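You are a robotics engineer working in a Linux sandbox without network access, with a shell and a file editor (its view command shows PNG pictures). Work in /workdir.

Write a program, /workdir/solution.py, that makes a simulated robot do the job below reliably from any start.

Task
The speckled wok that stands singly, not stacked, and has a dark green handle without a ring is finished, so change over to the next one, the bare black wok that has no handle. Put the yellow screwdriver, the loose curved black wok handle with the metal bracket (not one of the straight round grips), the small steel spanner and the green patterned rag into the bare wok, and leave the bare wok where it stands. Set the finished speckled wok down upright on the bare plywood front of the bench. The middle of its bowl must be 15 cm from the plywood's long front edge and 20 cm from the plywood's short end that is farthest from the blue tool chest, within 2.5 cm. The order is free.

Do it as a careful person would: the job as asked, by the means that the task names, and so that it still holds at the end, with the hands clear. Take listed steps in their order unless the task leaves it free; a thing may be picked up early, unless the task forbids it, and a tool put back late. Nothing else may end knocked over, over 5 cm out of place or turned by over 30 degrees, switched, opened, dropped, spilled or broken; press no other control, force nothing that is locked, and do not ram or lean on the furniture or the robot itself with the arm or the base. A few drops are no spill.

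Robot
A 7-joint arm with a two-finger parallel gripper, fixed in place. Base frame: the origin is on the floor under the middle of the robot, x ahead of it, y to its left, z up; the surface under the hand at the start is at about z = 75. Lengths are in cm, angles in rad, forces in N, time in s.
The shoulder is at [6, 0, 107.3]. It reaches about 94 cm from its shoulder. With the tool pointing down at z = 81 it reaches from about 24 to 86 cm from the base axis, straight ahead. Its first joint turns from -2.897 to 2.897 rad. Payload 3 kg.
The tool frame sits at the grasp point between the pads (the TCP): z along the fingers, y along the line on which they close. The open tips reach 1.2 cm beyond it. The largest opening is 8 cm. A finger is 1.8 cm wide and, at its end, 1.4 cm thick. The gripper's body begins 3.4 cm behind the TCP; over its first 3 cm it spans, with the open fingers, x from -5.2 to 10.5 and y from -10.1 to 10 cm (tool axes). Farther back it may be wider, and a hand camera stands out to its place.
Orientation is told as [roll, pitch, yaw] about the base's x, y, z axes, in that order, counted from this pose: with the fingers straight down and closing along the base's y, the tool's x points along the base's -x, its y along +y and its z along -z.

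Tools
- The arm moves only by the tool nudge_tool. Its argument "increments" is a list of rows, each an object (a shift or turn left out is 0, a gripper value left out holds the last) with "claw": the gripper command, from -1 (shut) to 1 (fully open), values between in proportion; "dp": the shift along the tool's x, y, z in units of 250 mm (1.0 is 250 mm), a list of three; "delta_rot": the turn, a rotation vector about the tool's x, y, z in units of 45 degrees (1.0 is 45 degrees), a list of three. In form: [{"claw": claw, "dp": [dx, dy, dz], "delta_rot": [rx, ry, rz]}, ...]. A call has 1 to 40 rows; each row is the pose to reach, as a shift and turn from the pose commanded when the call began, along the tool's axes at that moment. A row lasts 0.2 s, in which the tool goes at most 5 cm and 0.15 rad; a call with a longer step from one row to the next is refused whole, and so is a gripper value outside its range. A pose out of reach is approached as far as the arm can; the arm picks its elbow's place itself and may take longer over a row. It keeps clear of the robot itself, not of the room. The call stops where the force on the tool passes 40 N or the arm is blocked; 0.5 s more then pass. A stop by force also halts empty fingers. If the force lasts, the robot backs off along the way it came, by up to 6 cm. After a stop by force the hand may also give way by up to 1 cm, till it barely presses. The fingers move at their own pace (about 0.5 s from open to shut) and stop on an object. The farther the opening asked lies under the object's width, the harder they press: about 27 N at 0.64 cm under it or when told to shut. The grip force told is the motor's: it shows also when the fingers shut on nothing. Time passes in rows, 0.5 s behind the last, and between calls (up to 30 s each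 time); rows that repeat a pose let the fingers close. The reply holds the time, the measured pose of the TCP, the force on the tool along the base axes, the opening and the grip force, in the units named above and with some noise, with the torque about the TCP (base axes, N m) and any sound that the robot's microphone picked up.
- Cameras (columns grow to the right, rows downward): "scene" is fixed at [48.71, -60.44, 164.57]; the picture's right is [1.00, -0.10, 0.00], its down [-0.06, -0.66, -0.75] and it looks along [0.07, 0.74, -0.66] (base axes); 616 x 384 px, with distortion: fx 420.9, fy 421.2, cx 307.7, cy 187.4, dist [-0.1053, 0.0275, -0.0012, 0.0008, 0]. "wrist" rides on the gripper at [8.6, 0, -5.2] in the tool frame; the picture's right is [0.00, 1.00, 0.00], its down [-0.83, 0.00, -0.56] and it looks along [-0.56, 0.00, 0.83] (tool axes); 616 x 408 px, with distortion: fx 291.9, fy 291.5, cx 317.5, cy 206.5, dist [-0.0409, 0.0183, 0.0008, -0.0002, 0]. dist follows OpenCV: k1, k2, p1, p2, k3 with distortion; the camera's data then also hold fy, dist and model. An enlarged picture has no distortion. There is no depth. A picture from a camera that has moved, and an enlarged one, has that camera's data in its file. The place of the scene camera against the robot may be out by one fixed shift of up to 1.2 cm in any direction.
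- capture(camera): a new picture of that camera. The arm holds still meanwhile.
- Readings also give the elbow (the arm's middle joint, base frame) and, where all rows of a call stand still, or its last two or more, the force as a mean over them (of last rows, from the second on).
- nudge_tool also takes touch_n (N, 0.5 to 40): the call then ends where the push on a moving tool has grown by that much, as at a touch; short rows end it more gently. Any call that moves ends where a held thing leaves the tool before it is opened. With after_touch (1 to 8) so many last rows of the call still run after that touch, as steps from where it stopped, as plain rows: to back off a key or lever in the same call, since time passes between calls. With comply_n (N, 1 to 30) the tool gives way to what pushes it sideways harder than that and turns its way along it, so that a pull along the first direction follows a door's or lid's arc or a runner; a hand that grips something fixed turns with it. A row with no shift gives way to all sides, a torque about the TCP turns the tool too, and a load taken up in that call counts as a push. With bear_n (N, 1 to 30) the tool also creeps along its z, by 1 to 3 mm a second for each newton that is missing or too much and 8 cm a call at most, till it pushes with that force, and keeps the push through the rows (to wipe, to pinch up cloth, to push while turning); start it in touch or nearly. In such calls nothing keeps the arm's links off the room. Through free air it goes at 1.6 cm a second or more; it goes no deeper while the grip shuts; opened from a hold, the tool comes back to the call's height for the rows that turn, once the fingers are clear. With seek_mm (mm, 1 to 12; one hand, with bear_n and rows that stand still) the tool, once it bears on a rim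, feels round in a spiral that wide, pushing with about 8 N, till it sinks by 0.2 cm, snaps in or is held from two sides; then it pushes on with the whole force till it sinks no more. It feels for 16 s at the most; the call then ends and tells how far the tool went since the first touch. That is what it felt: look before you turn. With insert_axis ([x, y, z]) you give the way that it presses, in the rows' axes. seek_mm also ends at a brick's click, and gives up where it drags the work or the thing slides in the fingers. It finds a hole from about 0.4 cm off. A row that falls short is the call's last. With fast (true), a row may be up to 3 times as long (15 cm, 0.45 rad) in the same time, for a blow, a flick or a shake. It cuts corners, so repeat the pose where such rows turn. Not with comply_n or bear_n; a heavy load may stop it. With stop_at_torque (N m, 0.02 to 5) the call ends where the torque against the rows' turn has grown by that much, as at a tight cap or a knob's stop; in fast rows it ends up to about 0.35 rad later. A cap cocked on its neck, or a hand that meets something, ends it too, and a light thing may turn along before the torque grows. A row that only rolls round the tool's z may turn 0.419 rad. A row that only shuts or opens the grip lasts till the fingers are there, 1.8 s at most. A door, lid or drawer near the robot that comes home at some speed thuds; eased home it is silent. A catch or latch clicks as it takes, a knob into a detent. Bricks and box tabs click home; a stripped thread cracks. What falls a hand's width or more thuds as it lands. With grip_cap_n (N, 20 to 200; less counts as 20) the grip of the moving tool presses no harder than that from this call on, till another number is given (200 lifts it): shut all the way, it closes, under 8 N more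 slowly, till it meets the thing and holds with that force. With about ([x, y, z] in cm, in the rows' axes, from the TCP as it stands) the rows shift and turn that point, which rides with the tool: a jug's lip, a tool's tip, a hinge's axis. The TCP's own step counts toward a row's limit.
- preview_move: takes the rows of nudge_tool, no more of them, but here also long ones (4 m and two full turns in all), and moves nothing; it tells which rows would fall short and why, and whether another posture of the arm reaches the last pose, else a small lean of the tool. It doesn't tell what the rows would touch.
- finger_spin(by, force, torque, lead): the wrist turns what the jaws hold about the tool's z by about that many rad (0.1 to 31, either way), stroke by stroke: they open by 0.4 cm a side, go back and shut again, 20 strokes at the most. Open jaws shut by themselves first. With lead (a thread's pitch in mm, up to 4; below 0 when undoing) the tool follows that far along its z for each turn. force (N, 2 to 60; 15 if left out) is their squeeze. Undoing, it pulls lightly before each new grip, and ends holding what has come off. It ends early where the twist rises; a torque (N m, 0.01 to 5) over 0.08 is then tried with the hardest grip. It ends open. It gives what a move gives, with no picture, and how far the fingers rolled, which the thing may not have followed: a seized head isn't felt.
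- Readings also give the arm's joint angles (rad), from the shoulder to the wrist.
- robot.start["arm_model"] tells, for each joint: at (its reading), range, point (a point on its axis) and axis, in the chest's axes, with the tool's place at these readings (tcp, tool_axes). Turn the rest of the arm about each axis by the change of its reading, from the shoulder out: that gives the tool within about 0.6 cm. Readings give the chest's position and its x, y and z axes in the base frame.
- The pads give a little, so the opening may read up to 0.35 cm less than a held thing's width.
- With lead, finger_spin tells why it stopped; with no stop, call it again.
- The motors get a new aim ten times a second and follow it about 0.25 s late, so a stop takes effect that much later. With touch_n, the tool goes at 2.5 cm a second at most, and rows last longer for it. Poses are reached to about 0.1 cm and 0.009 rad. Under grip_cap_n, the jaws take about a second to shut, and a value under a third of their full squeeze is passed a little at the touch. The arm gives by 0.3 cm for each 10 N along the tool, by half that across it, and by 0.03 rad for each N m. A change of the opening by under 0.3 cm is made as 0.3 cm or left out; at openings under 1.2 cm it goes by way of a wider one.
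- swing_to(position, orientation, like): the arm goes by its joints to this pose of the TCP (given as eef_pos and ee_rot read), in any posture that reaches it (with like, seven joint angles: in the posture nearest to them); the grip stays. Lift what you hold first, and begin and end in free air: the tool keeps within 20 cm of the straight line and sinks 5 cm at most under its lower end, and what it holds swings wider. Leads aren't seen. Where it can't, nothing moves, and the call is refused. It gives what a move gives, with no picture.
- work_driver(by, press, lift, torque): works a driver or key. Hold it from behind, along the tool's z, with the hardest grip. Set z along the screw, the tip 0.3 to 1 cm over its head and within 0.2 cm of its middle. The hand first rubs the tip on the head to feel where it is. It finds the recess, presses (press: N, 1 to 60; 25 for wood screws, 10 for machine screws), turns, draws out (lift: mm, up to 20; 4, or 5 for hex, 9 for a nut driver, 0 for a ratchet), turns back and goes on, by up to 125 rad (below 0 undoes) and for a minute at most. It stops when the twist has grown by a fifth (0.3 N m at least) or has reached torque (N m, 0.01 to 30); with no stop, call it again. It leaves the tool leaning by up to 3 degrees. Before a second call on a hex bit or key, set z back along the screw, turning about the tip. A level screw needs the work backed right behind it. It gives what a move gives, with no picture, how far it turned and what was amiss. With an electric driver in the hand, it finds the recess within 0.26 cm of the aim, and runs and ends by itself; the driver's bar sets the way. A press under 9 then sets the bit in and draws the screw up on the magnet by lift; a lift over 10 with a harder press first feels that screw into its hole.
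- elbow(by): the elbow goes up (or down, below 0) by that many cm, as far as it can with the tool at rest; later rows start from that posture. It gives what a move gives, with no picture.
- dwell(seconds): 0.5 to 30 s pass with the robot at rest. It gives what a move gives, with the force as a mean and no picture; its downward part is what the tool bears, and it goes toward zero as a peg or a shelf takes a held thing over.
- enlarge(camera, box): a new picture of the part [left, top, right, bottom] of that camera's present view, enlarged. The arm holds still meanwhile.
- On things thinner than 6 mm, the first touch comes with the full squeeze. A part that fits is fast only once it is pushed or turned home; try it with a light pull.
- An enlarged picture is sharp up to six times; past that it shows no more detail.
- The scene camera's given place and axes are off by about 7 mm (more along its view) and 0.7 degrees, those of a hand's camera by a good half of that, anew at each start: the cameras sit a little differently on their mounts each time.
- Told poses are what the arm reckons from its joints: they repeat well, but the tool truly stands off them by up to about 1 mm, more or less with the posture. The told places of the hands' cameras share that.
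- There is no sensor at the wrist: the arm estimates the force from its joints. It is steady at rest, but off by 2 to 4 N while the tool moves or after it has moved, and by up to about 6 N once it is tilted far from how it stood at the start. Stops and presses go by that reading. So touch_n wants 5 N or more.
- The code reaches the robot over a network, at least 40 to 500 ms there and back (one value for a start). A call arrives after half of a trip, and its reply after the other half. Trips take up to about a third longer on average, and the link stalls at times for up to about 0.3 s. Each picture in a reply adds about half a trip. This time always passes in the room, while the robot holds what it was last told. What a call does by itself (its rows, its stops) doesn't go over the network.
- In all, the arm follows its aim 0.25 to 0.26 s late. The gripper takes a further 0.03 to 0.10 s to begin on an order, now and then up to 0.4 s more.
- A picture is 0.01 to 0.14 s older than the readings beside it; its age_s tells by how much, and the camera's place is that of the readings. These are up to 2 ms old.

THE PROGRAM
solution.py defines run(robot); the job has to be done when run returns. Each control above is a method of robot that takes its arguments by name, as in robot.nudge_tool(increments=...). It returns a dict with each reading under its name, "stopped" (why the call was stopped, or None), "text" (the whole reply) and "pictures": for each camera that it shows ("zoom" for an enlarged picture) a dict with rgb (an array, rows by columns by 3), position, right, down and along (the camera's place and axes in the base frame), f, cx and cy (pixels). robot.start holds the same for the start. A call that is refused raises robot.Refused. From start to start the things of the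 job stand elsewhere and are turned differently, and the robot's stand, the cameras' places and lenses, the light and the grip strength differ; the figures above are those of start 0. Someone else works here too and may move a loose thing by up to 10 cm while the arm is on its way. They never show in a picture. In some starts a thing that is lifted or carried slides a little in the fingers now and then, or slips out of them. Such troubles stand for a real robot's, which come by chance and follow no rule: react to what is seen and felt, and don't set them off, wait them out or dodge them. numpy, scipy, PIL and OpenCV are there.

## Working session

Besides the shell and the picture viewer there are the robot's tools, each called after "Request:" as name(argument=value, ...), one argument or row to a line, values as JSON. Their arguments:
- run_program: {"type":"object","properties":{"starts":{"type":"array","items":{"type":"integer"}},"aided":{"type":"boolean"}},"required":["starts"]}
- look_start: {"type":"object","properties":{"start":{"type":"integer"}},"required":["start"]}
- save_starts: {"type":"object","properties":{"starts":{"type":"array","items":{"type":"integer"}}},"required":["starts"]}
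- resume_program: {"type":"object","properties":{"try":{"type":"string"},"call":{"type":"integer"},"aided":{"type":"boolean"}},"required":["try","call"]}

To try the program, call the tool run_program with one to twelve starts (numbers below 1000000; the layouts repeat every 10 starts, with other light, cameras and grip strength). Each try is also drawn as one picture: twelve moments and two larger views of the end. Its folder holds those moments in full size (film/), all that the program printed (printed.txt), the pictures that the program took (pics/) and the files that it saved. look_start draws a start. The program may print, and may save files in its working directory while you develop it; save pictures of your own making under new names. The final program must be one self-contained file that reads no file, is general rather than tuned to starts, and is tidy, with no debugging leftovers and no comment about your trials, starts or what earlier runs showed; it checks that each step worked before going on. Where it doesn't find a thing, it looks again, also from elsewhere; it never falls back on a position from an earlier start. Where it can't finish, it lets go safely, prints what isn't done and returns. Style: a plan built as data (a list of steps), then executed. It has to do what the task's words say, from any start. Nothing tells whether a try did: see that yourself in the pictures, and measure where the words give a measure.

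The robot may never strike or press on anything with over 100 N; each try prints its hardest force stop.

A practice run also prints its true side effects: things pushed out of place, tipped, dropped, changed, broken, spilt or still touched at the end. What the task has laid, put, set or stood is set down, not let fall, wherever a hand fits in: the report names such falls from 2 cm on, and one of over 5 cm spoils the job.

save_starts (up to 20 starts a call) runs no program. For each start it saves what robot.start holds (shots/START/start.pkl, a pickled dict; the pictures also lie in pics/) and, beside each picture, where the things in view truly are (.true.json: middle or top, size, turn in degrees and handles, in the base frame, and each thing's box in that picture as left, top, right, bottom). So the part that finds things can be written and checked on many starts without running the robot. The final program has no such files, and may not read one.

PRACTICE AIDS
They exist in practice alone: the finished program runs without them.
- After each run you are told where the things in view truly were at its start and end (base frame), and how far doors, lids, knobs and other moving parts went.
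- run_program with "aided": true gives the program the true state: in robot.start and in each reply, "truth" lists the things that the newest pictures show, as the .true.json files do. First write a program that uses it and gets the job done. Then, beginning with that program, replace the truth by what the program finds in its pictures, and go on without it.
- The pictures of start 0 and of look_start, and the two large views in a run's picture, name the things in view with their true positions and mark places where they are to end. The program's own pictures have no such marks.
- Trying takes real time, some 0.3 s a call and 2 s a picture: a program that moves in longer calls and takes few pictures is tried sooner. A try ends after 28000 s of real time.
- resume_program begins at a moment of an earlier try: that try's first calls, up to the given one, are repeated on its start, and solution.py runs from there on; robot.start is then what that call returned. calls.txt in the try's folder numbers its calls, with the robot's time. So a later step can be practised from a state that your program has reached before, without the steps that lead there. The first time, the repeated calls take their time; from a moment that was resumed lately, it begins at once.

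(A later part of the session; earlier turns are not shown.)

```bash
cd /workdir; cat dev/p_outline.py dev/p_wok.py dev/p_bench.py dev/p_clear.py
```

```text
# ------------------------------------------------------------------ outlines

class Outline:
    """The edges by which a thing is known from above. A pose is x, y, z, yaw, slope and roll."""

    def __init__(self, strokes):
        """Each stroke is a line through corners. All count alike, so small features tell as much as long sides."""
        points, ways, owners = [], [], []
        for owner, corners in enumerate(strokes):
            corners = np.array(corners, float)
            for start, step in zip(corners, np.diff(corners, axis=0)):
                length = np.linalg.norm(step)
                count = math.ceil(length / 0.6)
                points += [start + step * (index + 0.5) / count for index in range(count)]
                ways += [step / length] * count
                owners += [owner] * count
        self.points, self.ways = np.array(points), np.array(ways)
        self.strokes = np.eye(len(strokes))[owners] / np.bincount(owners)

    def laid(self, poses):
        turns = Rotation.from_euler("ZYX", poses[:, 3:]).as_matrix().transpose(0, 2, 1)
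        return poses[:, None, :3] + self.points @ turns, self.ways @ turns


def edge_field(logs, sigma):
    """Crisp edges as complex numbers: up to about 1 in size, at twice the angle of the edge's normal."""
    smooth = cv2.GaussianBlur(logs, (0, 0), sigma)
    slope = (cv2.Sobel(smooth, -1, 1, 0) + 1j * cv2.Sobel(smooth, -1, 0, 1)) * np.float32(sigma / 3.2)
    square = (slope ** 2).mean(axis=2)
    real, imaginary, energy = (cv2.GaussianBlur(part, (0, 0), sigma)
                               for part in (square.real, square.imag, (np.abs(slope) ** 2).mean(axis=2)))
    around = cv2.GaussianBlur(energy, (0, 0), 3 * sigma)
    return (real + 1j * imaginary) / (0.3 * energy + 1.1 * around + 0.05 ** 2)


def rater(views, place, blur):
    """A function that tells for many poses near `place` how well an outline lies on the views' edges."""
    fields = []
    for view in views:
        sigma = max(0.8, blur * view.picture["f"] / np.linalg.norm(view.pose()[0] - place))
        field = edge_field(view.logs, sigma) * cv2.erode(view.free, np.ones((5, 5)))
        fields.append(np.dstack([field.real, field.imag]).astype(np.float32))

    def rate(outline, poses):
        points, ways = outline.laid(poses)
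        total, sight = 0.0, 0.0
        for view, field in zip(views, fields):
            values, seen = view.sample(field, points)
            way = (view.project(points + 0.1 * ways) - view.project(points)) @ [1, 1j]
            match = -((values @ [1, -1j]) * way ** 2).real / (np.abs(way) ** 2 + 1e-9)
            shown = seen @ outline.strokes
            match = (match * seen) @ outline.strokes / np.maximum(shown, 0.5)
            total, sight = total + shown * (1 - np.exp(-np.maximum(match, -0.1) / 0.4)), sight + shown
        return (total / np.maximum(sight, min(len(views), 1.3))).mean(axis=1)

    return rate


def edge_spectra(views, patch, heights):
    """The Fourier transforms of the views' mean edges on the patch at each height."""
    shape, spectra = [fft.next_fast_len(size + int(10 / patch.cell)) for size in patch.shape], []
    for z in heights:
        total, sight = np.zeros(patch.shape, np.complex64), np.zeros(patch.shape, np.float32)
        for view in views:
            logs, seen = view.level(view.logs, patch, z)
            seen = ndimage.binary_erosion(seen, iterations=2)
            total += edge_field(logs, 0.8) * seen
            sight += seen
        spectra.append(fft.fft2(total / np.maximum(sight, 1.3), shape))
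    return np.array(spectra)


def scan(outline, roll, spectra, patch, heights):
    """Rough poses of the outline within the patch, best first."""
    best, found = np.full(patch.shape, -1.0), np.zeros(patch.shape + (2,))
    for turn in np.arange(0, 2 * math.pi, 0.07):
        points, ways = (each[0] for each in outline.laid(np.array([[0, 0, 0, turn - patch.turn, 0, roll]])))
        kernel = np.zeros(spectra.shape[1:], np.complex64)
        columns, rows = np.round(points[:, :2] / patch.cell).astype(int).T
        weights = outline.strokes.mean(axis=1) + 1 / len(points)
        np.add.at(kernel, (rows, columns), -weights * (ways[:, :2] @ [1, 1j]) ** 2)
        scores = fft.ifft2(spectra * fft.fft2(kernel).conj()).real[:, :patch.shape[0], :patch.shape[1]]
        better = scores.max(axis=0) > best
        best[better] = scores[:, better].max(axis=0)
        found[better, 0], found[better, 1] = np.take(heights, scores[:, better].argmax(axis=0)), turn
    return [np.array([*patch.points[cell][:2], *found[cell], 0.0, roll])
            for cell in peaks(best, int(2.0 / patch.cell), 0.2)[:60]]


def settle(rate, outline, pose, share):
    """The best fit of the outline near this pose, and its score; `share` scales how widely it is looked for."""
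    random, width = np.random.default_rng(0), share * np.array([0.4, 0.4, 0.7, 0.05, 0.1, 0.15])
    for _ in range(7):
        tries = pose + width * random.normal(size=(160, 6))
        good = tries[np.argsort(-rate(outline, tries))[:16]]
        pose, width = good.mean(axis=0), 0.4 * width + 0.6 * good.std(axis=0)
    return pose, rate(outline, pose[None])[0]


# ---------------------------------------------------------------------- woks

BARE_SIZE = (14.8, 8.0)
SPECKLED_SIZE = (15.7, 8.5)
BOWL_RADII = np.array([0.0, 0.38, 0.55, 0.71, 0.84, 0.93, 1.0])
BOWL_HEIGHTS = np.array([0.03, 0.03, 0.15, 0.35, 0.57, 0.8, 1.03])


@dataclass
class Wok:
    """A wok by its rim: middle, radius, height over the bench, the share of it that was seen, the handle's bearing."""
    centre: np.ndarray
    radius: float
    depth: float
    share: float = 0.0
    handle: float = None

    def ring(self, angles, radii, below=0.0):
        spokes = np.column_stack([np.cos(angles), np.sin(angles), np.zeros(len(angles))])
        return at_height(self.centre, BENCH_Z + self.depth - below) + spokes[:, None] * np.reshape(radii, (-1, 1))

    def height(self, points):
        """How high the bowl's inner face and the handle stand over the bench at these places."""
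        offsets = points[..., :2] - self.centre[:2]
        share = np.linalg.norm(offsets, axis=-1) / self.radius
        height = np.where(share < 1.025, self.depth * np.interp(share, BOWL_RADII, BOWL_HEIGHTS), 0.0)
        if self.handle is not None:
            along, across = (offsets @ heading(self.handle + turn)[:2] for turn in (0, math.pi / 2))
            height[(np.abs(along - self.radius - 9) < 9) & (np.abs(across) < 1.6)] = self.depth
        return height


def rim_candidates(views, patch, size):
    """Middles of dark discs of this wok's size, best first."""
    radius, depth = size
    reach = int(radius / patch.cell) + 3
    y, x = np.mgrid[-reach:reach + 1, -reach:reach + 1] * patch.cell
    spoke = np.maximum(np.hypot(x, y), 1e-6)
    ring = np.exp(-0.5 * ((spoke - radius) / 0.45) ** 2)
    ring /= ring.sum()
    votes, weight = np.zeros(patch.shape), np.zeros(patch.shape)
    for view in views:
        grey, seen = view.level(view.grey, patch, BENCH_Z + depth)
        seen = ndimage.binary_erosion(seen, iterations=2)
        gx, gy = (ndimage.gaussian_filter(grey, 1.2, order=order) for order in ((0, 1), (1, 0)))
        scale = seen / (np.hypot(gx, gy) + 0.05)
        votes += correlate(gx * scale, ring * x / spoke) + correlate(gy * scale, ring * y / spoke)
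        weight += correlate(seen, ring)
    score = votes / (weight + 0.4)
    return [patch.points[cell] for cell in peaks(score, int(12 / patch.cell), 0.2)[:4]]


def rim_rays(view, wok, span):
    """Lines of sight to the wok's rim, where the dark bowl ends within `span` of its expected place."""
    angles = np.linspace(0, 2 * math.pi, 120, endpoint=False)
    points = wok.ring(angles, wok.radius + np.arange(-span - 0.4, span + 0.41, 0.04))
    grey, seen = view.sample(view.grey, points)
    rise = ndimage.gaussian_filter1d(grey, 2.0, axis=1, order=1)[:, 10:-10] / 0.04
    crest = rise == ndimage.maximum_filter1d(rise, 7, axis=1)
    crest &= rise > np.maximum(0.8, 0.45 * rise.max(axis=1))[:, None]
    crest[:, [0, -1]] = False
    good = seen.all(axis=1) & crest.any(axis=1)
    return view.rays(view.project(points[good, 10 + crest[good].argmax(axis=1)]).reshape(-1, 2))


def rim_misses(view, rays, x, y, radius, depth, error=None):
    points = view.on_level(rays, BENCH_Z + depth, error)
    return np.hypot(points[:, 0] - x, points[:, 1] - y) - radius


def fit_rim(views, centre, size, free=2):
    """The wok whose rim fits near this place, or None. The first `free` of x, y, radius and depth are fitted."""
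    wok = Wok(centre, *size)
    for span in (1.4, 0.7, 0.45):
        edges = [(view, rim_rays(view, wok, span)) for view in views]
        edges = [(view, rays) for view, rays in edges if len(rays) >= 12]
        if sum(len(rays) for _, rays in edges) < 24:
            return None
        rim = np.array([*wok.centre[:2], wok.radius, wok.depth])

        def misses(values):
            return np.concatenate([rim_misses(view, rays, *values, *rim[free:]) for view, rays in edges]
                                  + [0.1 * (values - rim[:free])])

        fit = optimize.least_squares(misses, rim[:free], loss="cauchy", f_scale=span / 4)
        x, y, radius, depth = *fit.x, *rim[free:]
        wok = Wok(np.array([x, y, 0.0]), radius, depth)
    ring = wok.ring(np.linspace(0, 2 * math.pi, 120, endpoint=False), [wok.radius - 0.9, wok.radius + 0.9])
    in_sight = sum(view.sample(view.grey, ring)[1].all(axis=1).sum() for view, _ in edges)
    wok.share = (np.abs(fit.fun[:-free]) < 0.25).sum() / max(in_sight, 36)
    return wok


def find_woks(views, patch):
    """All woks that stand level on the bench, with the height of their rims measured."""
    woks = []
    for size in (BARE_SIZE, SPECKLED_SIZE):
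        for centre in rim_candidates(views, patch, size):
            if all(flat_distance(centre, wok.centre) > 10 for wok in woks):
                wok = fit_rim(views, centre, size, free=4)
                if wok and wok.share > 0.4 and 13.5 < wok.radius < 17 and 6.5 < wok.depth < 12.5:
                    woks.append(wok)
    return woks


def find_again(views, wok):
    """The same wok where it stood or nearby, or None."""
    size = wok.radius, wok.depth
    fit = fit_rim(views, wok.centre, size)
    if not fit or fit.share < 0.7:
        fits = [fit_rim(views, centre, size) for centre in rim_candidates(views, Patch(wok.centre, 34, 0.5), size)]
        fits = [each for each in fits + [fit] if each and flat_distance(each.centre, wok.centre) < 16]
        fit = max(fits, key=lambda each: each.share, default=None)
    return fit if fit and fit.share > 0.55 else None


def calibrate(mount, views, woks):
    """Find how the camera sits on the hand, from the same rims seen in differently turned views."""
    for span in (1.3, 0.6, 0.4):
        edges = [(index, view, rim_rays(view, wok, span)) for index, wok in enumerate(woks) for view in views]
        edges = [edge for edge in edges if len(edge[2]) >= 25]

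        def misses(values):
            error, rims = values[:6], values[6:].reshape(-1, 3)
            return np.concatenate([rim_misses(view, rays, *rims[index], woks[index].depth, error)
                                   for index, view, rays in edges] + [error[:3] / 3.0, error[3:] / 0.05])

        guess = np.concatenate([mount.error] + [[*wok.centre[:2], wok.radius] for wok in woks])
        scales = [1.0] * 3 + [0.02] * 3 + [1.0] * 3 * len(woks)
        values = optimize.least_squares(misses, guess, loss="soft_l1", f_scale=span / 6, x_scale=scales).x
        mount.error = values[:6]
        for wok, rim in zip(woks, values[6:].reshape(-1, 3)):
            wok.centre, wok.radius = at_height(rim, 0.0), rim[2]


# --------------------------------------------------------------------- bench

MAT_TINT = np.array([-0.16, -0.02])
PLYWOOD_TINT = np.array([0.07, -0.18])


def bench_masks(colours):
    """Which of these colours are the green mat's, and which are bare wood's."""
    return [(colours[..., 2] > 4.2) & (np.linalg.norm(colours[..., :2] - tint, axis=2) < 0.13)
            for tint in (MAT_TINT, PLYWOOD_TINT)]


def find_seam(views, patch):
    """The line where the plywood meets the mat: a point on it, and the way to the bench's back."""
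    points, mats = [], []
    for view in views:
        colours, seen = view.level(view.colours(), patch, BENCH_Z)
        mat, wood = (ndimage.binary_opening(mask & seen, iterations=2) for mask in bench_masks(colours))
        points.append(patch.points[ndimage.binary_dilation(mat, iterations=2)
                                   & ndimage.binary_dilation(wood, iterations=2)])
        mats.append(patch.points[mat])
    points, mats = np.vstack(points), np.vstack(mats)
    if len(points) < 100:
        return None
    best = (0, 0.0, 0.0)
    for angle in np.arange(0, math.pi, 0.01):
        offsets = np.sort(points @ heading(angle))
        counts = np.searchsorted(offsets, offsets + 2.0) - np.arange(len(offsets))
        best = max(best, (counts.max(), angle, offsets[counts.argmax()] + 1.0))
    on_line = points[np.abs(points @ heading(best[1]) - best[2]) < 1.5]
    middle = on_line.mean(axis=0)
    along = np.linalg.svd(on_line - middle, full_matrices=False)[2][0]
    if np.ptp(on_line @ along) < 30:
        return None
    back = np.cross(UP, along)
    return middle, back * np.sign(np.median((mats - middle) @ back))


def chest_side(views, seam, along):
    """Whether the blue tool chest stands that way along the bench (1) or the other way (-1); None if unseen."""
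    offsets = []
    for view in views:
        red, blue, _ = cv2.split(cv2.blur(view.colours(), (5, 5)))
        painted = ndimage.binary_erosion((red < -0.11) & (blue > 0.06) & (blue - red > 0.24) & (view.free > 0.5), iterations=6)
        rays = view.rays(np.argwhere(painted)[:, ::-1])
        offsets.append((view.on_level(rays, BENCH_Z) - seam) @ along)
    offsets = np.concatenate(offsets)
    ahead, behind = (offsets > 35).sum(), (offsets < -35).sum()
    return None if max(ahead, behind) < 300 + 4 * min(ahead, behind) else 1 if ahead > behind else -1


def hidden_by(woks, view, points):
    """Which of these places on the bench lie behind a wok's bowl."""
    eye, hidden = view.pose()[0], np.zeros(points.shape[:-1], bool)
    for wok in woks:
        for share, rise in ((1.03, 1.0), (0.86, 0.56), (0.6, 0.15)):
            crossing = points + (eye - points) * (wok.depth * rise / (eye[2] - BENCH_Z))
            hidden |= np.linalg.norm(crossing[..., :2] - wok.centre[:2], axis=-1) < wok.radius * share
    return hidden


def find_edge(views, woks, start, outward, reach, width):
    """How far from `start` the plywood ends in this direction: the first straight step that all views agree on."""
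    patch = Patch(start + outward * reach / 2, (reach / 2, width / 2), 0.2, bearing(outward))
    steps, counts = np.zeros(patch.shape[1]), np.zeros(patch.shape[1])
    for view in views:
        colours, seen = view.level(view.colours(), patch, BENCH_Z)
        seen &= ~hidden_by(woks, view, patch.points + BENCH_Z * UP)
        seen = ndimage.binary_erosion(seen, np.ones((5, 11)))
        colours = cv2.blur(colours, (1, 9)) * np.array([3.0, 3.0, 1.0], np.float32)
        near = np.roll(colours, -2, axis=1) - np.roll(colours, 2, axis=1)
        far = np.roll(colours, -5, axis=1) - np.roll(colours, 5, axis=1)
        sharp = np.linalg.norm(near, axis=2) - 0.7 * np.linalg.norm(far - near, axis=2)
        steps += (np.clip(sharp / 0.08, 0, 1) * seen).sum(axis=0)
        counts += seen.sum(axis=0)
    share = ndimage.gaussian_filter1d(steps / np.maximum(counts, 60), 0.8)
    found = peaks(share, 11, max(0.5, 0.8 * share.max()))
    return min(found)[0] * patch.cell if found else None


# ----------------------------------------------------------------- clearance

CLUTTER_Z = BENCH_Z + 7.0


def block(xs, ys, z):
    x, y = np.meshgrid(*(np.linspace(low, high, int(high - low) + 2) for low, high in (xs, ys)))
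    return np.column_stack([x.ravel(), y.ravel(), np.full(x.size, z)])


HAND_BODY = np.vstack([block((-2.2, 2.2), (-10.1, 10.1), -3.4), block((-3.2, 3.2), (-10.4, 10.4), -7.0),
                       block((-5.2, -2.0), (-2.2, 2.2), -3.6), block((7.0, 10.5), (-1.8, 1.8), -3.8),
                       block((3.0, 12.0), (-1.8, 1.8), -6.5)])


def ground(points, woks):
    """The height of the bench, or of a wok on it, at these places."""
    return BENCH_Z + np.max([wok.height(points) for wok in woks] + [np.zeros(points.shape[:-1])], axis=0)


def clearance(position, axes, woks):
    """How far, up to 2 cm, the hand's body keeps off these woks on its way down to a pose; below 0 it meets one."""
    body = position + HAND_BODY @ axes.T
    gaps = [(body[:, 2] - ground(body, woks)).min(), 2.0]
    for margin in (0.5, 1.0, 1.5):
        moved = body + margin * np.array([heading(angle) for angle in np.arange(8) * math.pi / 4])[:, None]
        gaps.append(max(margin, (moved[..., 2] - ground(moved, woks)).min()))
    return min(gaps)


def finger_tips(position, axes, opening):
    return position + np.outer([-1, 1], axes[:, 1]) * (opening / 2 + 0.7)


def find_clutter(views, woks, patch):
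    """A search tree of the places where something other than a wok stands up and hides the bench from all views."""
    points = patch.points + (BENCH_Z + 4.0) * UP
    hiding = ground(points, [replace(wok, radius=wok.radius + 1.5) for wok in woks]) == BENCH_Z
    for view in views:
        bench, seen = view.sample(np.any(bench_masks(view.colours()), axis=0).astype(np.float32), points)
        hiding &= ~seen | (bench < 0.9)
    return spatial.KDTree(points[ndimage.binary_opening(hiding)][:, :2])


def crowding(position, axes, opening, clutter):
    """How much of the hand's body, and how nearly one of its fingers, would come down on clutter; each up to 1."""
    def meets(points, margin):
        near = 1 - clutter.query(points[:, :2], distance_upper_bound=margin)[0] / margin
        return np.clip(near, 0, 1) * np.clip((CLUTTER_Z - points[:, 2]) / 2.5, 0, 1)

    return meets(position + HAND_BODY @ axes.T, 0.8).mean(), meets(finger_tips(position, axes, opening), 2.0).max()
```

```bash
cd /workdir; cat dev/p_things.py dev/p_scene.py
```

```text
# -------------------------------------------------------------------- things

@dataclass
class Sighting:
    """A thing's middle, the bearing of its length, how well it matched, and where it can be taken, best first."""
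    place: np.ndarray
    yaw: float
    score: float
    grips: np.ndarray


def straight(place, yaw, score, shifts):
    """The sighting of a straight thing that can be taken so far along from its middle."""
    return Sighting(place, yaw, score, place + np.outer(shifts, heading(yaw)))


def mean_level(views, images, patch, z, shape=lambda image: image):
    """The mean of the views' images on a patch at height z, and where any of them sees it."""
    total, sight = np.zeros(patch.shape, np.float32), np.zeros(patch.shape, np.float32)
    for view, image in zip(views, images):
        values, seen = view.level(image, patch, z)
        seen = cv2.erode(seen.astype(np.uint8), np.ones((5, 5)))
        total += shape(values) * seen
        sight += seen
    return total / np.maximum(sight, 1), sight > 0


def detail(logs):
    """How much fine detail there is around each cell: 0 on plain ground, about 1 at a strong edge."""
    fine = cv2.GaussianBlur(logs, (0, 0), 0.7) - cv2.GaussianBlur(logs, (0, 0), 1.8)
    energy = cv2.GaussianBlur((fine ** 2).mean(axis=2), (0, 0), 1.5)
    return 0.22 * np.log1p(energy / 0.012 ** 2)


def main_axis(points):
    """Middle, bearing, length and width of a blob."""
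    middle = points.mean(axis=0)
    yaw = bearing(np.linalg.svd(points - middle, full_matrices=False)[2][0])
    axes = np.array([heading(yaw), heading(yaw + math.pi / 2)])
    low, high = np.percentile((points - middle) @ axes.T, [2, 98], axis=0)
    return middle + (low + high) / 2 @ axes, yaw, *(high - low)


def largest(mask, weights):
    """The connected part of the mask that holds the most weight."""
    labels, count = ndimage.label(mask)
    return labels == 1 + np.argmax(ndimage.sum(weights, labels, range(1, count + 1))) if count else mask


def coloured(views, patch, heights, reds):
    """The largest blob of a strong yellowish colour, at the height where the views agree on it best."""
    masks = [((colours[..., 1] < -0.62) & (colours[..., 0] > reds[0]) & (colours[..., 0] < reds[1])).astype(np.float32)
             for colours in (view.colours() for view in views)]
    votes = [mean_level(views, masks, patch, z)[0] for z in heights]
    best = int(np.argmax([(vote ** 3).sum() / (vote.sum() + 20) for vote in votes]))
    mask = votes[best] > 0.55
    return mask & largest(ndimage.binary_dilation(mask, iterations=round(0.9 / patch.cell)), mask), heights[best]


def relief(colours, window):
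    """How much each cell stands out, from 0 to 1, against ground that is wider than half the window."""
    scaled = np.clip((colours - [0.0, 0.0, 4.2]) * [200.0, 200.0, 70.0] + 128, 0, 255).astype(np.uint8)
    excess = ((scaled - cv2.medianBlur(scaled, window).astype(np.float32)) ** 2).sum(axis=2)
    return excess / (excess + 9.0 ** 2)


def arc(x, radius, start, end, z=0.0):
    return [(x + radius * math.cos(angle), radius * math.sin(angle), z) for angle in np.linspace(start, end, 6)]


def mirrored(strokes):
    return [np.array(stroke) * [1, side, 1] for stroke in strokes for side in (1, -1)]


SPANNER_OUTLINE = Outline(mirrored([arc(-4.7, 0.56, 1.0, math.pi), arc(-4.7, 0.3, 0, math.pi), arc(4.45, 0.78, 0.1, 2.1),
                                    [(-4.1, 0.34, 0), (0, 0.39, 0)], [(0, 0.39, 0), (2.2, 0.42, 0), (3.6, 0.53, 0)]]))
# Boxes on the spanner, at its ends and at its sides: x, y, half length and half width.
SPANNER_PARTS = [(-4.5, 0, 0.6, 0.5), (-2.0, 0, 1.9, 0.3), (2.0, 0, 1.9, 0.3), (4.5, 0, 0.6, 0.5)]
SPANNER_ENDS = [(-6.1, 0, 0.5, 0.5), (6.1, 0, 0.5, 0.5)]
SPANNER_SIDES = [(0, -1.5, 6.0, 0.4), (0, 1.5, 6.0, 0.4)]


def find_spanner(views, centre, reach, heights, woks):
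    """The spanner: a grey bar that stands out from the ground all round it, with a ring and a head for ends."""
    z, patch = heights[0], Patch(centre, reach + 7, 0.16 if reach < 20 else 0.25)
    colours, window = [view.colours() for view in views], int(1.6 / patch.cell) * 2 + 1
    greys = [(np.linalg.norm(each[..., :2] - [0, -0.03], axis=2) < 0.2).astype(np.float32) for each in colours]
    standing, seen = mean_level(views, colours, patch, z, lambda image: relief(image, window))
    steel, clutter = standing * mean_level(views, greys, patch, z)[0], np.where(seen, standing, 0.3)
    offsets, yaws = Patch((0, 0), 7.2, patch.cell).points, np.arange(0, math.pi, 0.06)

    def means(image, boxes, yaw):
        local = offsets @ np.column_stack([heading(yaw), heading(yaw + math.pi / 2)])
        masks = [(np.abs(local - box[:2]) < box[2:]).all(axis=2) for box in boxes]
        return np.array([correlate(image, mask / mask.sum()) for mask in masks])

    bars = np.dstack([means(steel, SPANNER_PARTS, yaw).min(axis=0) - means(clutter, SPANNER_SIDES, yaw).mean(axis=0)
                      - 0.4 * means(clutter, SPANNER_ENDS, yaw).mean(axis=0) for yaw in yaws])
    rough, fine = (rater(views, at_height(centre, z), blur) for blur in (0.13, 0.07))
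    found = []
    for cell, flip in product(peaks(bars.max(axis=2), int(4 / patch.cell), 0.1)[:4], (0, math.pi)):
        place = at_height(patch.points[cell], z)
        pose, _ = settle(rough, SPANNER_OUTLINE, np.array([*place, yaws[bars[cell].argmax()] + flip, 0, 0]), 0.4)
        pose, match = settle(fine, SPANNER_OUTLINE, pose, 0.2)
        found.append(straight(place, pose[3], match * bars[cell].max(), (0.0, -1.5, 1.5, -2.5, 2.5)))
    return max(found, key=lambda each: each.score, default=None)


def find_screwdriver(views, centre, reach, heights, woks):
    """The screwdriver: a yellow grip, with its shaft at one end."""
    patch = Patch(centre, reach + 10, 0.17)
    mask, z = coloured(views, patch, heights, (0.02, 0.32))
    if mask.sum() * patch.cell ** 2 < 5:
        return None
    middle, yaw, length, width = main_axis(patch.points[mask])
    strip = Patch(middle, (12, 2), 0.1, yaw)
    ridge = mean_level(views, [view.logs for view in views], strip, z, detail)[0]
    ridge = ridge[14:27].mean(axis=0) - (ridge[2:8].mean(axis=0) + ridge[-8:-2].mean(axis=0)) / 2
    if ridge[10:60].sum() > ridge[-60:-10].sum():
        yaw += math.pi
    return straight(at_height(middle, z) + 4 * heading(yaw), yaw, min(length / 8, 3.0 / width, 1.0), (-3.5, -5.0, -2.5))


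def find_rag(views, centre, reach, heights, woks):
    """The rag: lime stripes on dark cloth, with a turquoise end."""
    patch = Patch(centre, reach + 8, 0.17)
    lime, z = coloured(views, patch, heights, (-0.36, -0.03))
    if lime.sum() * patch.cell ** 2 < 2:
        return None
    colours = [view.colours() for view in views]
    dark = np.median(mean_level(views, [each[..., 2] for each in colours], patch, z)[0][lime]) - 0.35
    masks = [((each[..., 1] < -0.4) | (each[..., 0] < -0.3) | (each[..., 2] < dark)).astype(np.float32) for each in colours]
    cloth = ndimage.binary_closing(mean_level(views, masks, patch, z)[0] > 0.7, iterations=2)
    cloth &= ndimage.distance_transform_edt(~lime) * patch.cell < 4.0
    cloth = largest(ndimage.binary_opening(cloth, iterations=4) | lime, lime)
    middle, yaw, length, width = main_axis(patch.points[cloth])
    if width > 6.5:
        middle, yaw, length, width = main_axis(patch.points[lime])
    return straight(at_height(middle, z), yaw, min(1.0, lime.sum() * patch.cell ** 2 / 8), (0.0, -1.5, 1.5, -3.0, 3.0))


# Sections of a wok handle from its tail to its bracket: x, z, half width and half thickness.
GRIP_SECTIONS = np.array([(-9.75, -1.6, 1.2, 0.65), (-7.5, -1.0, 1.38, 0.75), (-4.0, -0.2, 1.24, 0.8),
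                          (0.0, 0.0, 1.28, 0.85), (3.0, -0.25, 1.48, 0.9), (6.1, -0.7, 1.48, 1.0)])
NECK_SECTIONS = np.array([(6.55, -0.8, 1.1, 0.75), (7.55, -1.1, 1.05, 0.75)])
BRACKET_CORNERS = np.array([(7.92, 0.0, -0.56), (7.8, 2.13, -0.56), (8.6, 2.35, -1.6), (9.5, 0.7, -2.55)])
BLACK_TINT = np.array([0.02, 0.06])


def flank(sections, angle):
    """The line along a bar of rounded sections that lies farthest out at this angle about its length."""
    x, z, *halves = sections.T
    pull = np.array(halves) * [[math.cos(angle)], [math.sin(angle)]]
    out = np.array(halves) * np.sign(pull) * np.abs(pull) ** 0.5 / (np.abs(pull) ** 1.5).sum(axis=0) ** (1 / 3)
    return np.column_stack([x, out[0], z + out[1]])


def handle_outline(roll, bracket=True):
    """A wok handle as it shows from above when it is rolled by so much about its length."""
    strokes = [[flank(GRIP_SECTIONS, angle - roll)[end] for angle in (0.8, 1.3, 1.85, 2.35)] for end in (0, -1)]
    for angle in (-roll, math.pi - roll):
        edge = flank(GRIP_SECTIONS, angle)
        strokes += [edge[:3], edge[2:], flank(NECK_SECTIONS, angle)]
    if abs(math.cos(roll)) > 0.8:
        hole = arc(-7.73, 0.62, 0, math.pi, math.copysign(0.7, math.cos(roll)) - 0.95)
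        strokes += mirrored([hole] + bracket * [BRACKET_CORNERS[:2], BRACKET_CORNERS[2:]])
    elif bracket:
        corners = BRACKET_CORNERS * [1, math.copysign(1, math.sin(roll)), 1]
        strokes += [corners[1:3], corners[2:]]
    return Outline(strokes)


def grip_sections(xs):
    return interpolate.interp1d(GRIP_SECTIONS[:, 0], GRIP_SECTIONS, axis=0)(xs)


def posed(points, pose):
    return pose[:3] + points @ Rotation.from_euler("ZYX", pose[3:]).as_matrix().T


def blackness(pose, blacks):
    """How much of the upper face of a handle in this pose is black; `blacks` pairs each view with its black parts."""
    sections = grip_sections(np.arange(-6.3, 5.6, 0.8)) * [1, 1, 0.75, 0.75]
    face = posed(np.array([flank(sections, angle - pose[5]) for angle in (1.1, 1.57, 2.04)]), pose)
    values, seen = np.array([view.sample(black, face) for view, black in blacks]).swapaxes(0, 1)
    return (values * seen).sum() / max(seen.sum(), 15)


def find_handle(views, centre, reach, heights, woks):
    """The loose handle, by its outline and its even black: from close by any way up, from afar only upright."""
    tints = [((view.colours()[..., :2] - BLACK_TINT) ** 2).sum(axis=2) for view in views]
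    blacks = [(view, np.exp(-tint / 0.1 ** 2).astype(np.float32)) for view, tint in zip(views, tints)]
    patch, seeds = Patch(centre, reach + 8, 0.27), []
    spectra = edge_spectra(views, patch, heights)

    def plausible(pose):
        return blackness(pose, blacks) > 0.5 and all(
            flat_distance(pose[:3] + (wok.radius + 8.35) * heading(pose[3]), wok.centre) > 4 for wok in woks)

    for roll in np.arange(8 if reach < 20 else 1) * math.pi / 4:
        found = filter(plausible, scan(handle_outline(roll), roll, spectra, patch, heights))
        seeds += islice(found, 4 if roll else 12)
    if not seeds:
        return None
    for blur, share, kept in ((0.22, 1.2, 14), (0.14, 0.7, 6), (0.09, 0.35, 1)):
        rate, fits = rater(views, at_height(centre, np.mean(heights)), blur), []
        for seed in seeds:
            pose, score = settle(rate, handle_outline(seed[5]), seed, share)
            unusual = 0.015 * (1 - math.cos(pose[5])) + 0.04 * (abs(math.cos(seed[5])) < 0.8)
            fits.append((score * min(1.0, 0.4 + 0.7 * blackness(pose, blacks)) - unusual, pose))
        fits.sort(key=lambda fit: -fit[0])
        seeds = [pose for _, pose in fits[:kept]]
    score, pose = fits[0]
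    x, z = grip_sections([1.5, -1.0, 4.5, -4.0, -7.0]).T[:2]
    return Sighting(pose[:3], pose[3], score, posed(np.column_stack([x, 0 * x, z]), pose))


def handle_bearing(views, wok):
    """The bearing of the handle that is fixed to this wok, and how well it matched."""
    angles = np.arange(0, 2 * math.pi, 0.008)
    middles = wok.ring(angles, wok.radius + 8.35, below=0.5)[:, 0]
    poses = np.column_stack([middles, angles + math.pi, np.tile([-0.04, 0.0], (len(angles), 1))])
    scores = rater(views, at_height(wok.centre, BENCH_Z + wok.depth), 0.15)(handle_outline(0.0, bracket=False), poses)
    return wrap(angles[scores.argmax()]), scores.max()


# --------------------------------------------------------------------- scene

GOAL_FROM_FRONT = 15.0
GOAL_FROM_END = 20.0


class Scene:
    """What the hand camera has found out about the bench and what stands on it."""

    def __init__(self, arm):
        self.arm, self.mount = arm, Mount()
        self.seam = self.back = self.along = self.goal = None
        self.bare = self.finished = None
        self.others, self.overview = [], []

    @property
    def woks(self):
        return [self.bare, self.finished] + self.others

    def view(self):
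        return View(self.arm.picture(), self.arm.position, self.arm.axes, self.arm.opening, self.mount)

    def look(self, target, side, tilt, distance):
        """A list with one view of the target, turned by `side` from the arm's bearing; empty if out of reach."""
        for step in range(12):
            yaw = bearing(target - self.arm.chain.shoulder) + side * (1 - step / 14)
            lean = tilt + 0.04 * step
            axes = tool_axes(yaw, CAMERA_PITCH - lean - 0.15)
            position = target + distance * (math.cos(lean) * UP - math.sin(lean) * heading(yaw)) - axes @ CAMERA_AT
            if self.arm.reaches(position, axes):
                self.arm.travel(position, axes)
                return [self.view()]
        return []

    def look_twice(self, target, side, distance):
        """Two views of the target from different sides, the nearer one first."""
        if self.arm.chain.twist(self.arm.position, self.arm.axes) < 0:
            side = -side
        views = self.look(target, side, 0.3, distance) + self.look(target, -side, 0.3, distance)
        if not views:
            raise Failed("the camera cannot be brought there")
        return views

    def on_bench(self, along, back, z=BENCH_Z):
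        """A place counted from the seam's point that is nearest to the robot."""
        return at_height(self.seam + along * self.along + back * self.back, z)

    def survey(self):
        self.find_bench()
        self.identify_woks()
        self.find_goal()

    def find_bench(self):
        """Find the plywood's back seam, and which way along it the tool chest stands."""
        views, line = [], None
        for bearings in ((0.9, 0.0, -0.9), (-1.7, -0.45, 0.45, 1.7)):
            for angle in bearings:
                views += self.look(at_height(self.arm.chain.shoulder, BENCH_Z) + 40 * heading(angle), 0.0, -0.03, 63)
            self.mount.cast = np.median([view.cast() for view in views], axis=0)
            line = find_seam(views, Patch((45, 0), (65, 110), 0.6))
            if line:
                break
        else:
            raise Failed("the plywood was not found")
        point, self.back = line
        self.seam, self.along = (point @ self.back) * self.back, np.cross(self.back, UP)
        for tilt, behind in ((0.45, -7), (0.7, 10)):
            for way in (1, -1):
                views += self.look(self.on_bench(47 * way, behind), -0.45 * way, tilt, 55)
            side = chest_side(views, self.seam, self.along)
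            if side:
                self.along, self.overview = side * self.along, views
                return
        raise Failed("the blue tool chest was not found")

    def identify_woks(self):
        """Tell the bare wok, the finished one and the others apart, and calibrate the camera on their rims."""
        views, patch = self.overview, Patch(self.on_bench(0, 10), (85, 50), 0.6, bearing(self.along))
        for side in (0.6, -0.9, 0.1):
            for wok in find_woks(views, patch):
                views += self.look(at_height(wok.centre, BENCH_Z + 5), side, 0.3, 50)
                side = -side
            plain = [wok for wok in find_woks(views, patch) if wok.radius < 15.25 and handle_bearing(views, wok)[1] < 0.4]
            if not plain:
                continue
            bare = max(plain, key=lambda wok: wok.share)
            bare.depth = BARE_SIZE[1]
            calibrate(self.mount, views, [bare])
            rest = [wok for wok in find_woks(views, patch) if flat_distance(wok.centre, bare.centre) > 10]
            single = [wok for wok in rest if wok.depth < SPECKLED_SIZE[1] + 1.0 and handle_bearing(views, wok)[1] > 0.4]
            if single:
                finished = max(single, key=lambda wok: wok.share)
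                finished.depth = SPECKLED_SIZE[1]
                calibrate(self.mount, views, [bare, finished])
                finished.handle = handle_bearing(views, finished)[0]
                self.bare, self.finished = bare, finished
                self.others = [Wok(wok.centre, wok.radius + 0.7, wok.depth + 0.5) for wok in rest if wok is not finished]
                return
        raise Failed("the two woks were not found")

    def find_goal(self):
        """Measure the finished wok's new place from the plywood's front edge and far end."""
        point, self.back = find_seam(self.overview, Patch(self.seam, (70, 20), 0.6, bearing(self.along)))
        way = np.cross(self.back, UP)
        self.seam, self.along = (point @ self.back) * self.back, way * np.sign(way @ self.along)
        start = self.on_bench(0, -13)
        for side, distance in ((0.7, 42), (0.3, 48), (1.0, 38)):
            end = find_edge(self.overview, self.woks, start, -self.along, 80, 22)
            middle = start - ((end or 45) - GOAL_FROM_END) * self.along
            views = self.look_twice(middle - 6 * self.along, side, distance)
            self.overview += views
            end = find_edge(views, self.woks, middle, -self.along, 32, 22)
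            front = find_edge(views, self.woks, middle, -self.back, 26, 30)
            if end and front and abs(end - GOAL_FROM_END) < 2.5:
                self.goal = at_height(middle + (GOAL_FROM_END - end) * self.along + (GOAL_FROM_FRONT - front) * self.back, 0)
                return
        raise Failed("the plywood's edges were not found")

    def find_finished(self, expected):
        """Look at the finished wok and its handle."""
        views, wok = [], replace(self.finished, centre=expected)
        for side, distance in ((0.6, 42), (0.2, 52)):
            views += self.look_twice(at_height(expected + 5 * heading(wok.handle), BENCH_Z + 7), side, distance)
            for fit in (find_again(views, wok), find_again(views, self.finished)):
                if fit:
                    fit.handle, score = handle_bearing(views, fit)
                    if score > 0.35:
                        self.finished = fit
                        return fit
        raise Failed("the speckled wok was not found again")

    def find_bare(self):
        """Check the bare wok's place from where the hand is over it, or else from higher up."""
        fit = find_again([self.view()], self.bare)
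        if not fit or flat_distance(fit.centre, self.bare.centre) > 1.5:
            yaw = bearing(self.bare.centre - self.arm.chain.shoulder)
            self.arm.go(at_height(self.bare.centre, 108), tool_axes(yaw, 0.35), pace=3)
            fit = find_again([self.view()], self.bare)
        if not fit:
            raise Failed("the bare wok was not found again")
        self.bare = fit
        return fit

    def clutter(self, views):
        """What stands about on the mat, from these views and the overview."""
        patch = Patch(self.on_bench(0, 20), (65, 20), 0.5, bearing(self.along))
        return find_clutter(self.overview + views, self.woks, patch)

    def in_bare_wok(self, place):
        return flat_distance(place, self.bare.centre) < self.bare.radius - 5

    def find(self, thing, views, place, reach, heights=None):
        """A sighting of the thing near this place. One in the bare wok counts more: nothing there resembles it."""
        seen = thing.find(views, place, reach, heights or thing.heights, self.woks)
        return replace(seen, score=1.15 * seen.score) if seen and self.in_bare_wok(seen.place) else seen

    def likely_places(self, thing, hints):
        """Where to look for a thing: at the hints, where the overview shows it, then all over the bench."""
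        yield from hints
        seen = self.find(thing, self.overview, self.on_bench(-5, 4), 42)
        if seen:
            yield seen.place
        for along, back in ((0, 8), (15, 20), (-22, -12), (12, -12), (-25, 15), (-38, -5), (36, -10), (36, 15)):
            yield self.on_bench(along, back, BENCH_Z + 3)

    def sight(self, thing, place):
        """Look closely for a thing near this place, from more sides while in doubt; returns sighting and views."""
        views = []
        for side, distance in ((1.1, 32), (1.9, 29), (0.4, 29)):
            views = views[-2:] + self.look_twice(place, side, distance)
            self.bare = find_again(views, self.bare) or self.bare
            seen = self.find(thing, views, place, 15)
            if not seen or seen.score < 0.9 * thing.least:
                return None, views
            if flat_distance(seen.place, place) > 7:
                views = []
            elif seen.score >= thing.sure or len(views) > 2:
                break
            place = seen.place
        return (seen if views else None), views

    def locate(self, thing, hints, least):
        """Search until a thing is seen clearly; failing that, take its best sighting that scores at least so much."""
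        tried, best = [], None
        for place in self.likely_places(thing, hints):
            if all(flat_distance(place, earlier) > 7 for earlier in tried):
                seen, views = self.sight(thing, place)
                tried += [place, seen.place] if seen else [place]
                if seen and seen.score >= thing.sure:
                    return seen, views
                if seen and seen.score >= least and (not best or seen.score > best[0].score):
                    best = seen, views
        return best or (None, [])
```

```bash
cd /workdir; cat dev/dbg.py dev/x3.py dev/ev.sh dev/lg.sh dev/off.py; ls runs
```

```text
# ---- development logging (never part of the final program)
import pickle, time, traceback
_LOG = open('log.txt', 'w'); _SHOTS = []; _T = {}; _WHO = ['']
np.set_printoptions(precision=2, suppress=True, linewidth=200)
def _log(*a): print(*a, file=_LOG, flush=True)
_note = Arm.note
def _n(self, rep):
    ok = _note(self, rep)
    _log('   t', rep['t'], self.position, np.array(tool_angles(self.axes)), (rep['stopped'] or '')[:70], 'F', rep['ft_force'], 'o', rep['opening'], rep['grip_force'], [l[:80] for l in rep.get('text', '').split('\n') if 'sound' in l or 'heard' in l] or '')
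    return ok
Arm.note = _n
def _pic(self):
    rep = self.robot.capture(camera='wrist')
    who = ' '.join(f.name for f in traceback.extract_stack()[-6:-2])
    _log('shot', len(_SHOTS), who)
    for t in rep.get('truth') or []:
        n = t['name']
        if n == 'wok handle' and t['size'][0] > 18.5 and not any(flat_distance(t['centre'], w['centre']) > 22 and flat_distance(t['centre'], w['centre']) < 26 and abs(t['yaw'] - w['yaw']) < 3 for w in rep['truth'] if w['name'].endswith('wok')) and 'handle' in _WHO[0]: _log('   TRUE', t['centre'], t['handles'], t['yaw'], t['tilt'])
        if n in ('spanner', 'screwdriver', 'patterned rag', 'bare wok', 'speckled wok', 'steel tray', 'clear screw tub') and 'centre' in t:
            if n in _T and flat_distance(t['centre'], _T[n]) > 0.7: _log('   MOVED', n, _T[n], t['centre'], t.get('yaw'))
            _T[n] = t['centre']
    _SHOTS.append((who, rep['pictures']['wrist'], rep.get('truth'), self.position.copy(), self.axes.copy(), self.opening))
    return rep['pictures']['wrist']
Arm.picture = _pic
def _wrap(f, name):
    def g(*a, **k):
        t0 = time.time(); out = f(*a, **k); _log(' ', name, repr(out)[:400].replace('\n', ''), f'{time.time()-t0:.1f}s'); return out
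    return g
for _t in (SPANNER, SCREWDRIVER, LOOSE_HANDLE, RAG): _t.find = _wrap(_t.find, 'find ' + _t.name)
for _f in ('find_woks', 'find_again', 'find_edge', 'chest_side', 'handle_bearing', 'find_seam'): globals()[_f] = _wrap(globals()[_f], _f)
_cg = Job.choose_grasp
def _c(self, thing, seen, views, blocked):
    g = _cg(self, thing, seen, views, blocked); p, R = g.position, g.axes; _log('  grasp', p, 'along', round((p - seen.place) @ heading(seen.yaw), 1), 'skew', round(wrap(tool_angles(R)[0] - seen.yaw), 2), 'pitch', round(tool_angles(R)[1], 2), 'gap', round(clearance(p, R, self.scene.woks), 2), 'open', round(g.opening, 1), 'crowd', np.array(crowding(p, R, g.opening, self.scene.clutter(views)))); return g
Sighting.__repr__ = lambda s: f'{s.place} yaw {wrap(s.yaw):.2f} score {s.score:.2f}'
Wok.__repr__ = lambda w: f'W({w.centre[:2]} r{w.radius:.1f} d{w.depth:.1f} s{w.share:.2f})'
Job.choose_grasp = _c
_lc = Scene.locate
def _l(self, thing, *a): _WHO[0] = thing.name; return _lc(self, thing, *a)
Scene.locate = _l
_sv = Scene.survey
def _s(self): _sv(self); _log('GOAL', self.goal, 'mount', self.mount.error, self.mount.cast); _SHOTS.append(('mount', self.mount.error, self.mount.cast))
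Scene.survey = _s
_print = print
def print(*a, **k):
    _print(*a, **k)
    if 'file' not in k: _print('##', *a, file=_LOG, flush=True)
_run = run
def run(robot):
    try: _run(robot)
    finally: pickle.dump(_SHOTS, open('shots.pkl', 'wb'))

_DONE = set()
_lay = Job.lay
def _rnd(self): return np.random.default_rng(int(abs(self.scene.goal[0]) * 1000) + len(_DONE))
def _drop(arm):
    arm.fingers(arm.opening + 1.2, rows=4); arm.fingers(0.0, rows=4)
def _lay2(self, thing, *a):
    if thing.name not in _DONE:
        _DONE.add(thing.name); arm = self.arm
        share = _rnd(self).uniform(0.05, 0.85)
        arm.go(arm.position + share * (at_height(self.scene.bare.centre, CARRY_Z) - arm.position), pace=3)
        _drop(arm)
        raise Failed(f'DROPPED at {share:.2f}')
    _lay(self, thing, *a)
Job.lay = _lay2
_go = Arm.go
def _go2(self, position, axes=None, pace=4.0):
    if pace == 1.5 and 'wok' not in _DONE:
        _DONE.add('wok')
        share = np.random.default_rng(int(abs(position[0]) * 1000)).uniform(0.05, 0.95)
        _go(self, self.position + share * (position - self.position), axes, pace)
        self.fingers(5.0, rows=4); self.fingers(0.0, rows=4)
        raise Failed(f'DROPPED at {share:.2f}')
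    _go(self, position, axes, pace)
Arm.go = _go2
#!/bin/bash
# usage: ev.sh dir 'from regex' 'to regex' [maxlines] : compact events
/workdir/dev/lg.sh $1 1 99999 | sed -n "/$2/,/$3/p" | awk '/^shot/{n=$2; next} /find_again|TRUE|handle_bearing/{next} /^ t /{ if ($0 ~ /row|stop|block|heard|sound/) print; next} {print "#" n $0}' | sed 's/changed by as much as was aske/touch/; s/ [0-9.]*s$//' | cut -c1-135 | head -${4:-40}
#!/bin/bash
# usage: lg.sh dir from to
sed 's/np.float64//g; s/array//g; s/\([0-9]\.[0-9][0-9]\)[0-9]\+/\1/g; s/stopped in //; s/the force on the tool //; s/  */ /g' /workdir/runs/$1/log.txt | cut -c1-170 | sed -n "$2,$3p"
import pickle, glob, sys, time
sys.path.insert(0, '/workdir/dev')
from sheet import sheet
PARTS = [p for p in ('head','arm','view','outline','wok','bench','things','clear','scene','job') if glob.glob(f'/workdir/dev/p_{p}.py')]
exec(compile((''.join(open(f'/workdir/dev/p_{p}.py').read() for p in PARTS)).replace("    score, pose = fits[0]", "    score, pose = fits[0]; globals()[\"FITS\"] = fits"), "parts", "exec"))
np.set_printoptions(precision=2, suppress=True, linewidth=160)
class Run:
    def __init__(s, d):
        s.dir = d; s.shots = pickle.load(open(d + '/shots.pkl', 'rb')); s.mount = Mount()
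    def view(s, i, opening=8):
        x = s.shots[i]; v = View(x[1], x[3], x[4], x[5] if len(x) > 5 else opening, s.mount); v.name = x[0]; v.truth = x[2]; v.index = i; return v
    def views(s, *names, upto=999, frm=0): return [s.view(i) for i, x in enumerate(s.shots) if x[0] in names and frm <= i < upto]
    def true(s, name, frm=0):
        for x in s.shots[frm:]:
            for t in (x[2] if x[0] != 'mount' else None) or []:
                if t['name'] == name: return t
def runs(pat='010_*'): return [Run(d) for d in sorted(glob.glob('/workdir/runs/' + pat))]
def load(p):
    r = runs(p)[0]; m = [s for s in r.shots if s[0] == 'mount']
    if m: r.mount.error, r.mount.cast = m[0][1], m[0][2]
    else:
        allv = r.views('sweep', 'end', 'chest', 'woks')
        woks = [fit_rim(allv, np.array(r.true(n)['centre']), s) for n, s in (('bare wok', BARE_SIZE), ('speckled wok', SPECKLED_SIZE))]
        calibrate(r.mount, allv, woks); r.mount.cast = np.median([v.cast() for v in r.views('sweep')], axis=0)
    return r
def loose(v):
    ws = [w for w in v.truth if w['name'].endswith('wok')]
    c = [t for t in v.truth if t['name'] == 'wok handle' and not (abs(t['centre'][2] - 81.1) < 0.15 and t['tilt'] == 12)]
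    return c[0] if c else None
cv2.setNumThreads(1)
002_start1
003_start3
004_start3
005_start0
006_start3
007_start0
008_start3
009_start0
010_start1
010_start2
010_start4
010_start6
010_start7
011_start1
012_start0
013_start1
014_start2
014_start5
015_start0
015_start3
015_start8
015_start9
016_start14
016_start16
016_start17
016_start9
017_start21
017_start22
017_start23
017_start25
018_start21
018_start22
018_start23
```

View /workdir/start0/pics/000_scene.png

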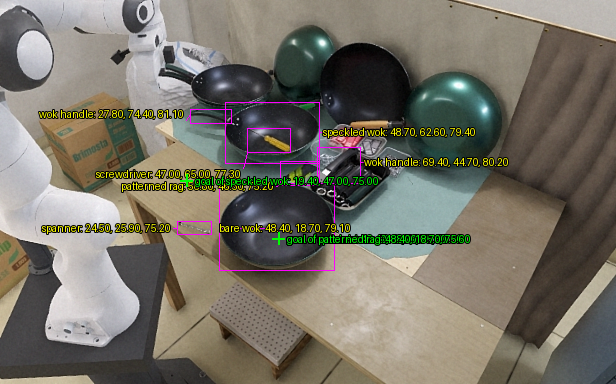

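```bash
cd /workdir; ls runs/016_start9; cat runs/016_start9/printed.txt; grep -h "grasp" runs/018_start2*/log.txt | cut -c1-170
```

```text
calls.txt
film
film.png
log.txt
pics
printed.txt
shots.pkl
solution.py
done: survey the bench
done: put the spanner into the bare wok
done: put the screwdriver into the bare wok
done: set the speckled wok on the plywood
done: put the loose handle into the bare wok
done: put the rag into the bare wok
done: check the speckled wok's place
  grasp [23.03 32.11 76.2 ] along 0.0 skew -1.04 pitch 0.0 gap 1.5 open 5.8 crowd [0. 0.]
  grasp [46.2  66.2  76.91] along -3.5 skew 0.0 pitch 0.0 gap 1.44 open 5.0 crowd [0. 0.]
  grasp [36.93 48.82 76.65] along -3.5 skew 2.36 pitch 0.7 gap 0.31 open 6.2 crowd [0. 0.]
  grasp [46.96 21.46 76.89] along -2.5 skew 3.14 pitch 0.0 gap 0.5 open 5.0 crowd [0. 0.]
  grasp [64.76 46.69 81.37] along 1.5 skew -3.14 pitch 0.0 gap 2.0 open 4.5 crowd [0.   0.23]
  grasp [61.   42.12 81.31] along 1.5 skew 3.14 pitch 0.0 gap 1.87 open 4.5 crowd [0.   0.25]
  grasp [53.18 50.   76.2 ] along 0.0 skew 0.0 pitch 0.0 gap 2.0 open 7.5 crowd [0.04 0.  ]
  grasp [55.   47.16 76.8 ] along 1.5 skew 0.0 pitch 0.0 gap 2.0 open 4.5 crowd [0.05 0.  ]
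  grasp [ 46.09 -15.89  76.2 ] along 0.0 skew 0.0 pitch 0.0 gap 2.0 open 4.2 crowd [0. 0.]
  grasp [ 26.06 -37.77  76.44] along 2.5 skew 0.78 pitch 0.0 gap 0.5 open 5.4 crowd [0. 0.]
  grasp [ 66.26 -39.02  77.  ] along -3.5 skew 0.0 pitch 0.0 gap 1.5 open 5.0 crowd [0. 0.]
  grasp [ 66.16 -40.05  76.91] along -3.5 skew 0.0 pitch 0.0 gap 1.0 open 5.0 crowd [0. 0.]
  grasp [ 46.74 -57.68  81.42] along 1.5 skew 3.14 pitch 0.0 gap 2.0 open 4.5 crowd [0.  0.2]
  grasp [ 44.9  -56.41  79.93] along 1.5 skew 3.14 pitch 0.0 gap 2.0 open 4.5 crowd [0.   0.75]
  grasp [ 50.   -46.08  76.2 ] along 0.0 skew 3.14 pitch 0.0 gap 2.0 open 7.5 crowd [0.07 0.  ]
  grasp [ 47.22 -45.11  76.2 ] along 0.0 skew 0.0 pitch 0.0 gap 2.0 open 7.5 crowd [0.04 0.  ]
  grasp [47.17  4.24 76.2 ] along -1.5 skew -2.88 pitch 0.0 gap 1.5 open 4.6 crowd [0. 0.]
  grasp [ 44.59 -16.56  76.69] along -1.5 skew -2.1 pitch 0.0 gap 0.3 open 5.8 crowd [0. 0.]
  grasp [74.44  9.13 76.91] along -3.5 skew 0.0 pitch 0.0 gap 1.47 open 5.0 crowd [0. 0.]
  grasp [73.9   8.02 76.91] along -3.5 skew -3.14 pitch 0.0 gap 1.5 open 5.0 crowd [0. 0.]
  grasp [ 73.78 -17.74  81.23] along 1.5 skew -3.14 pitch 0.0 gap 2.0 open 4.5 crowd [0.   0.26]
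  grasp [ 69.69 -18.05  79.59] along 1.5 skew 3.14 pitch 0.0 gap 2.0 open 4.5 crowd [0.   0.85]
  grasp [67.87 -7.29 76.2 ] along 0.0 skew 3.14 pitch 0.0 gap 2.0 open 7.5 crowd [0.05 0.  ]
  grasp [ 47.53 -23.83  79.2 ] along -1.5 skew -0.52 pitch 0.0 gap 1.0 open 7.5 crowd [0. 0.]
  grasp [ 45.9  -22.83  79.2 ] along -3.0 skew -0.26 pitch 0.0 gap 1.48 open 7.5 crowd [0. 0.]
  grasp [ 47.42 -22.84  79.2 ] along -1.5 skew 0.0 pitch 0.0 gap 0.5 open 7.5 crowd [0. 0.]
  grasp [ 48.88 -23.39  79.2 ] along 0.0 skew -0.52 pitch 0.0 gap 0.5 open 7.5 crowd [0. 0.]
```

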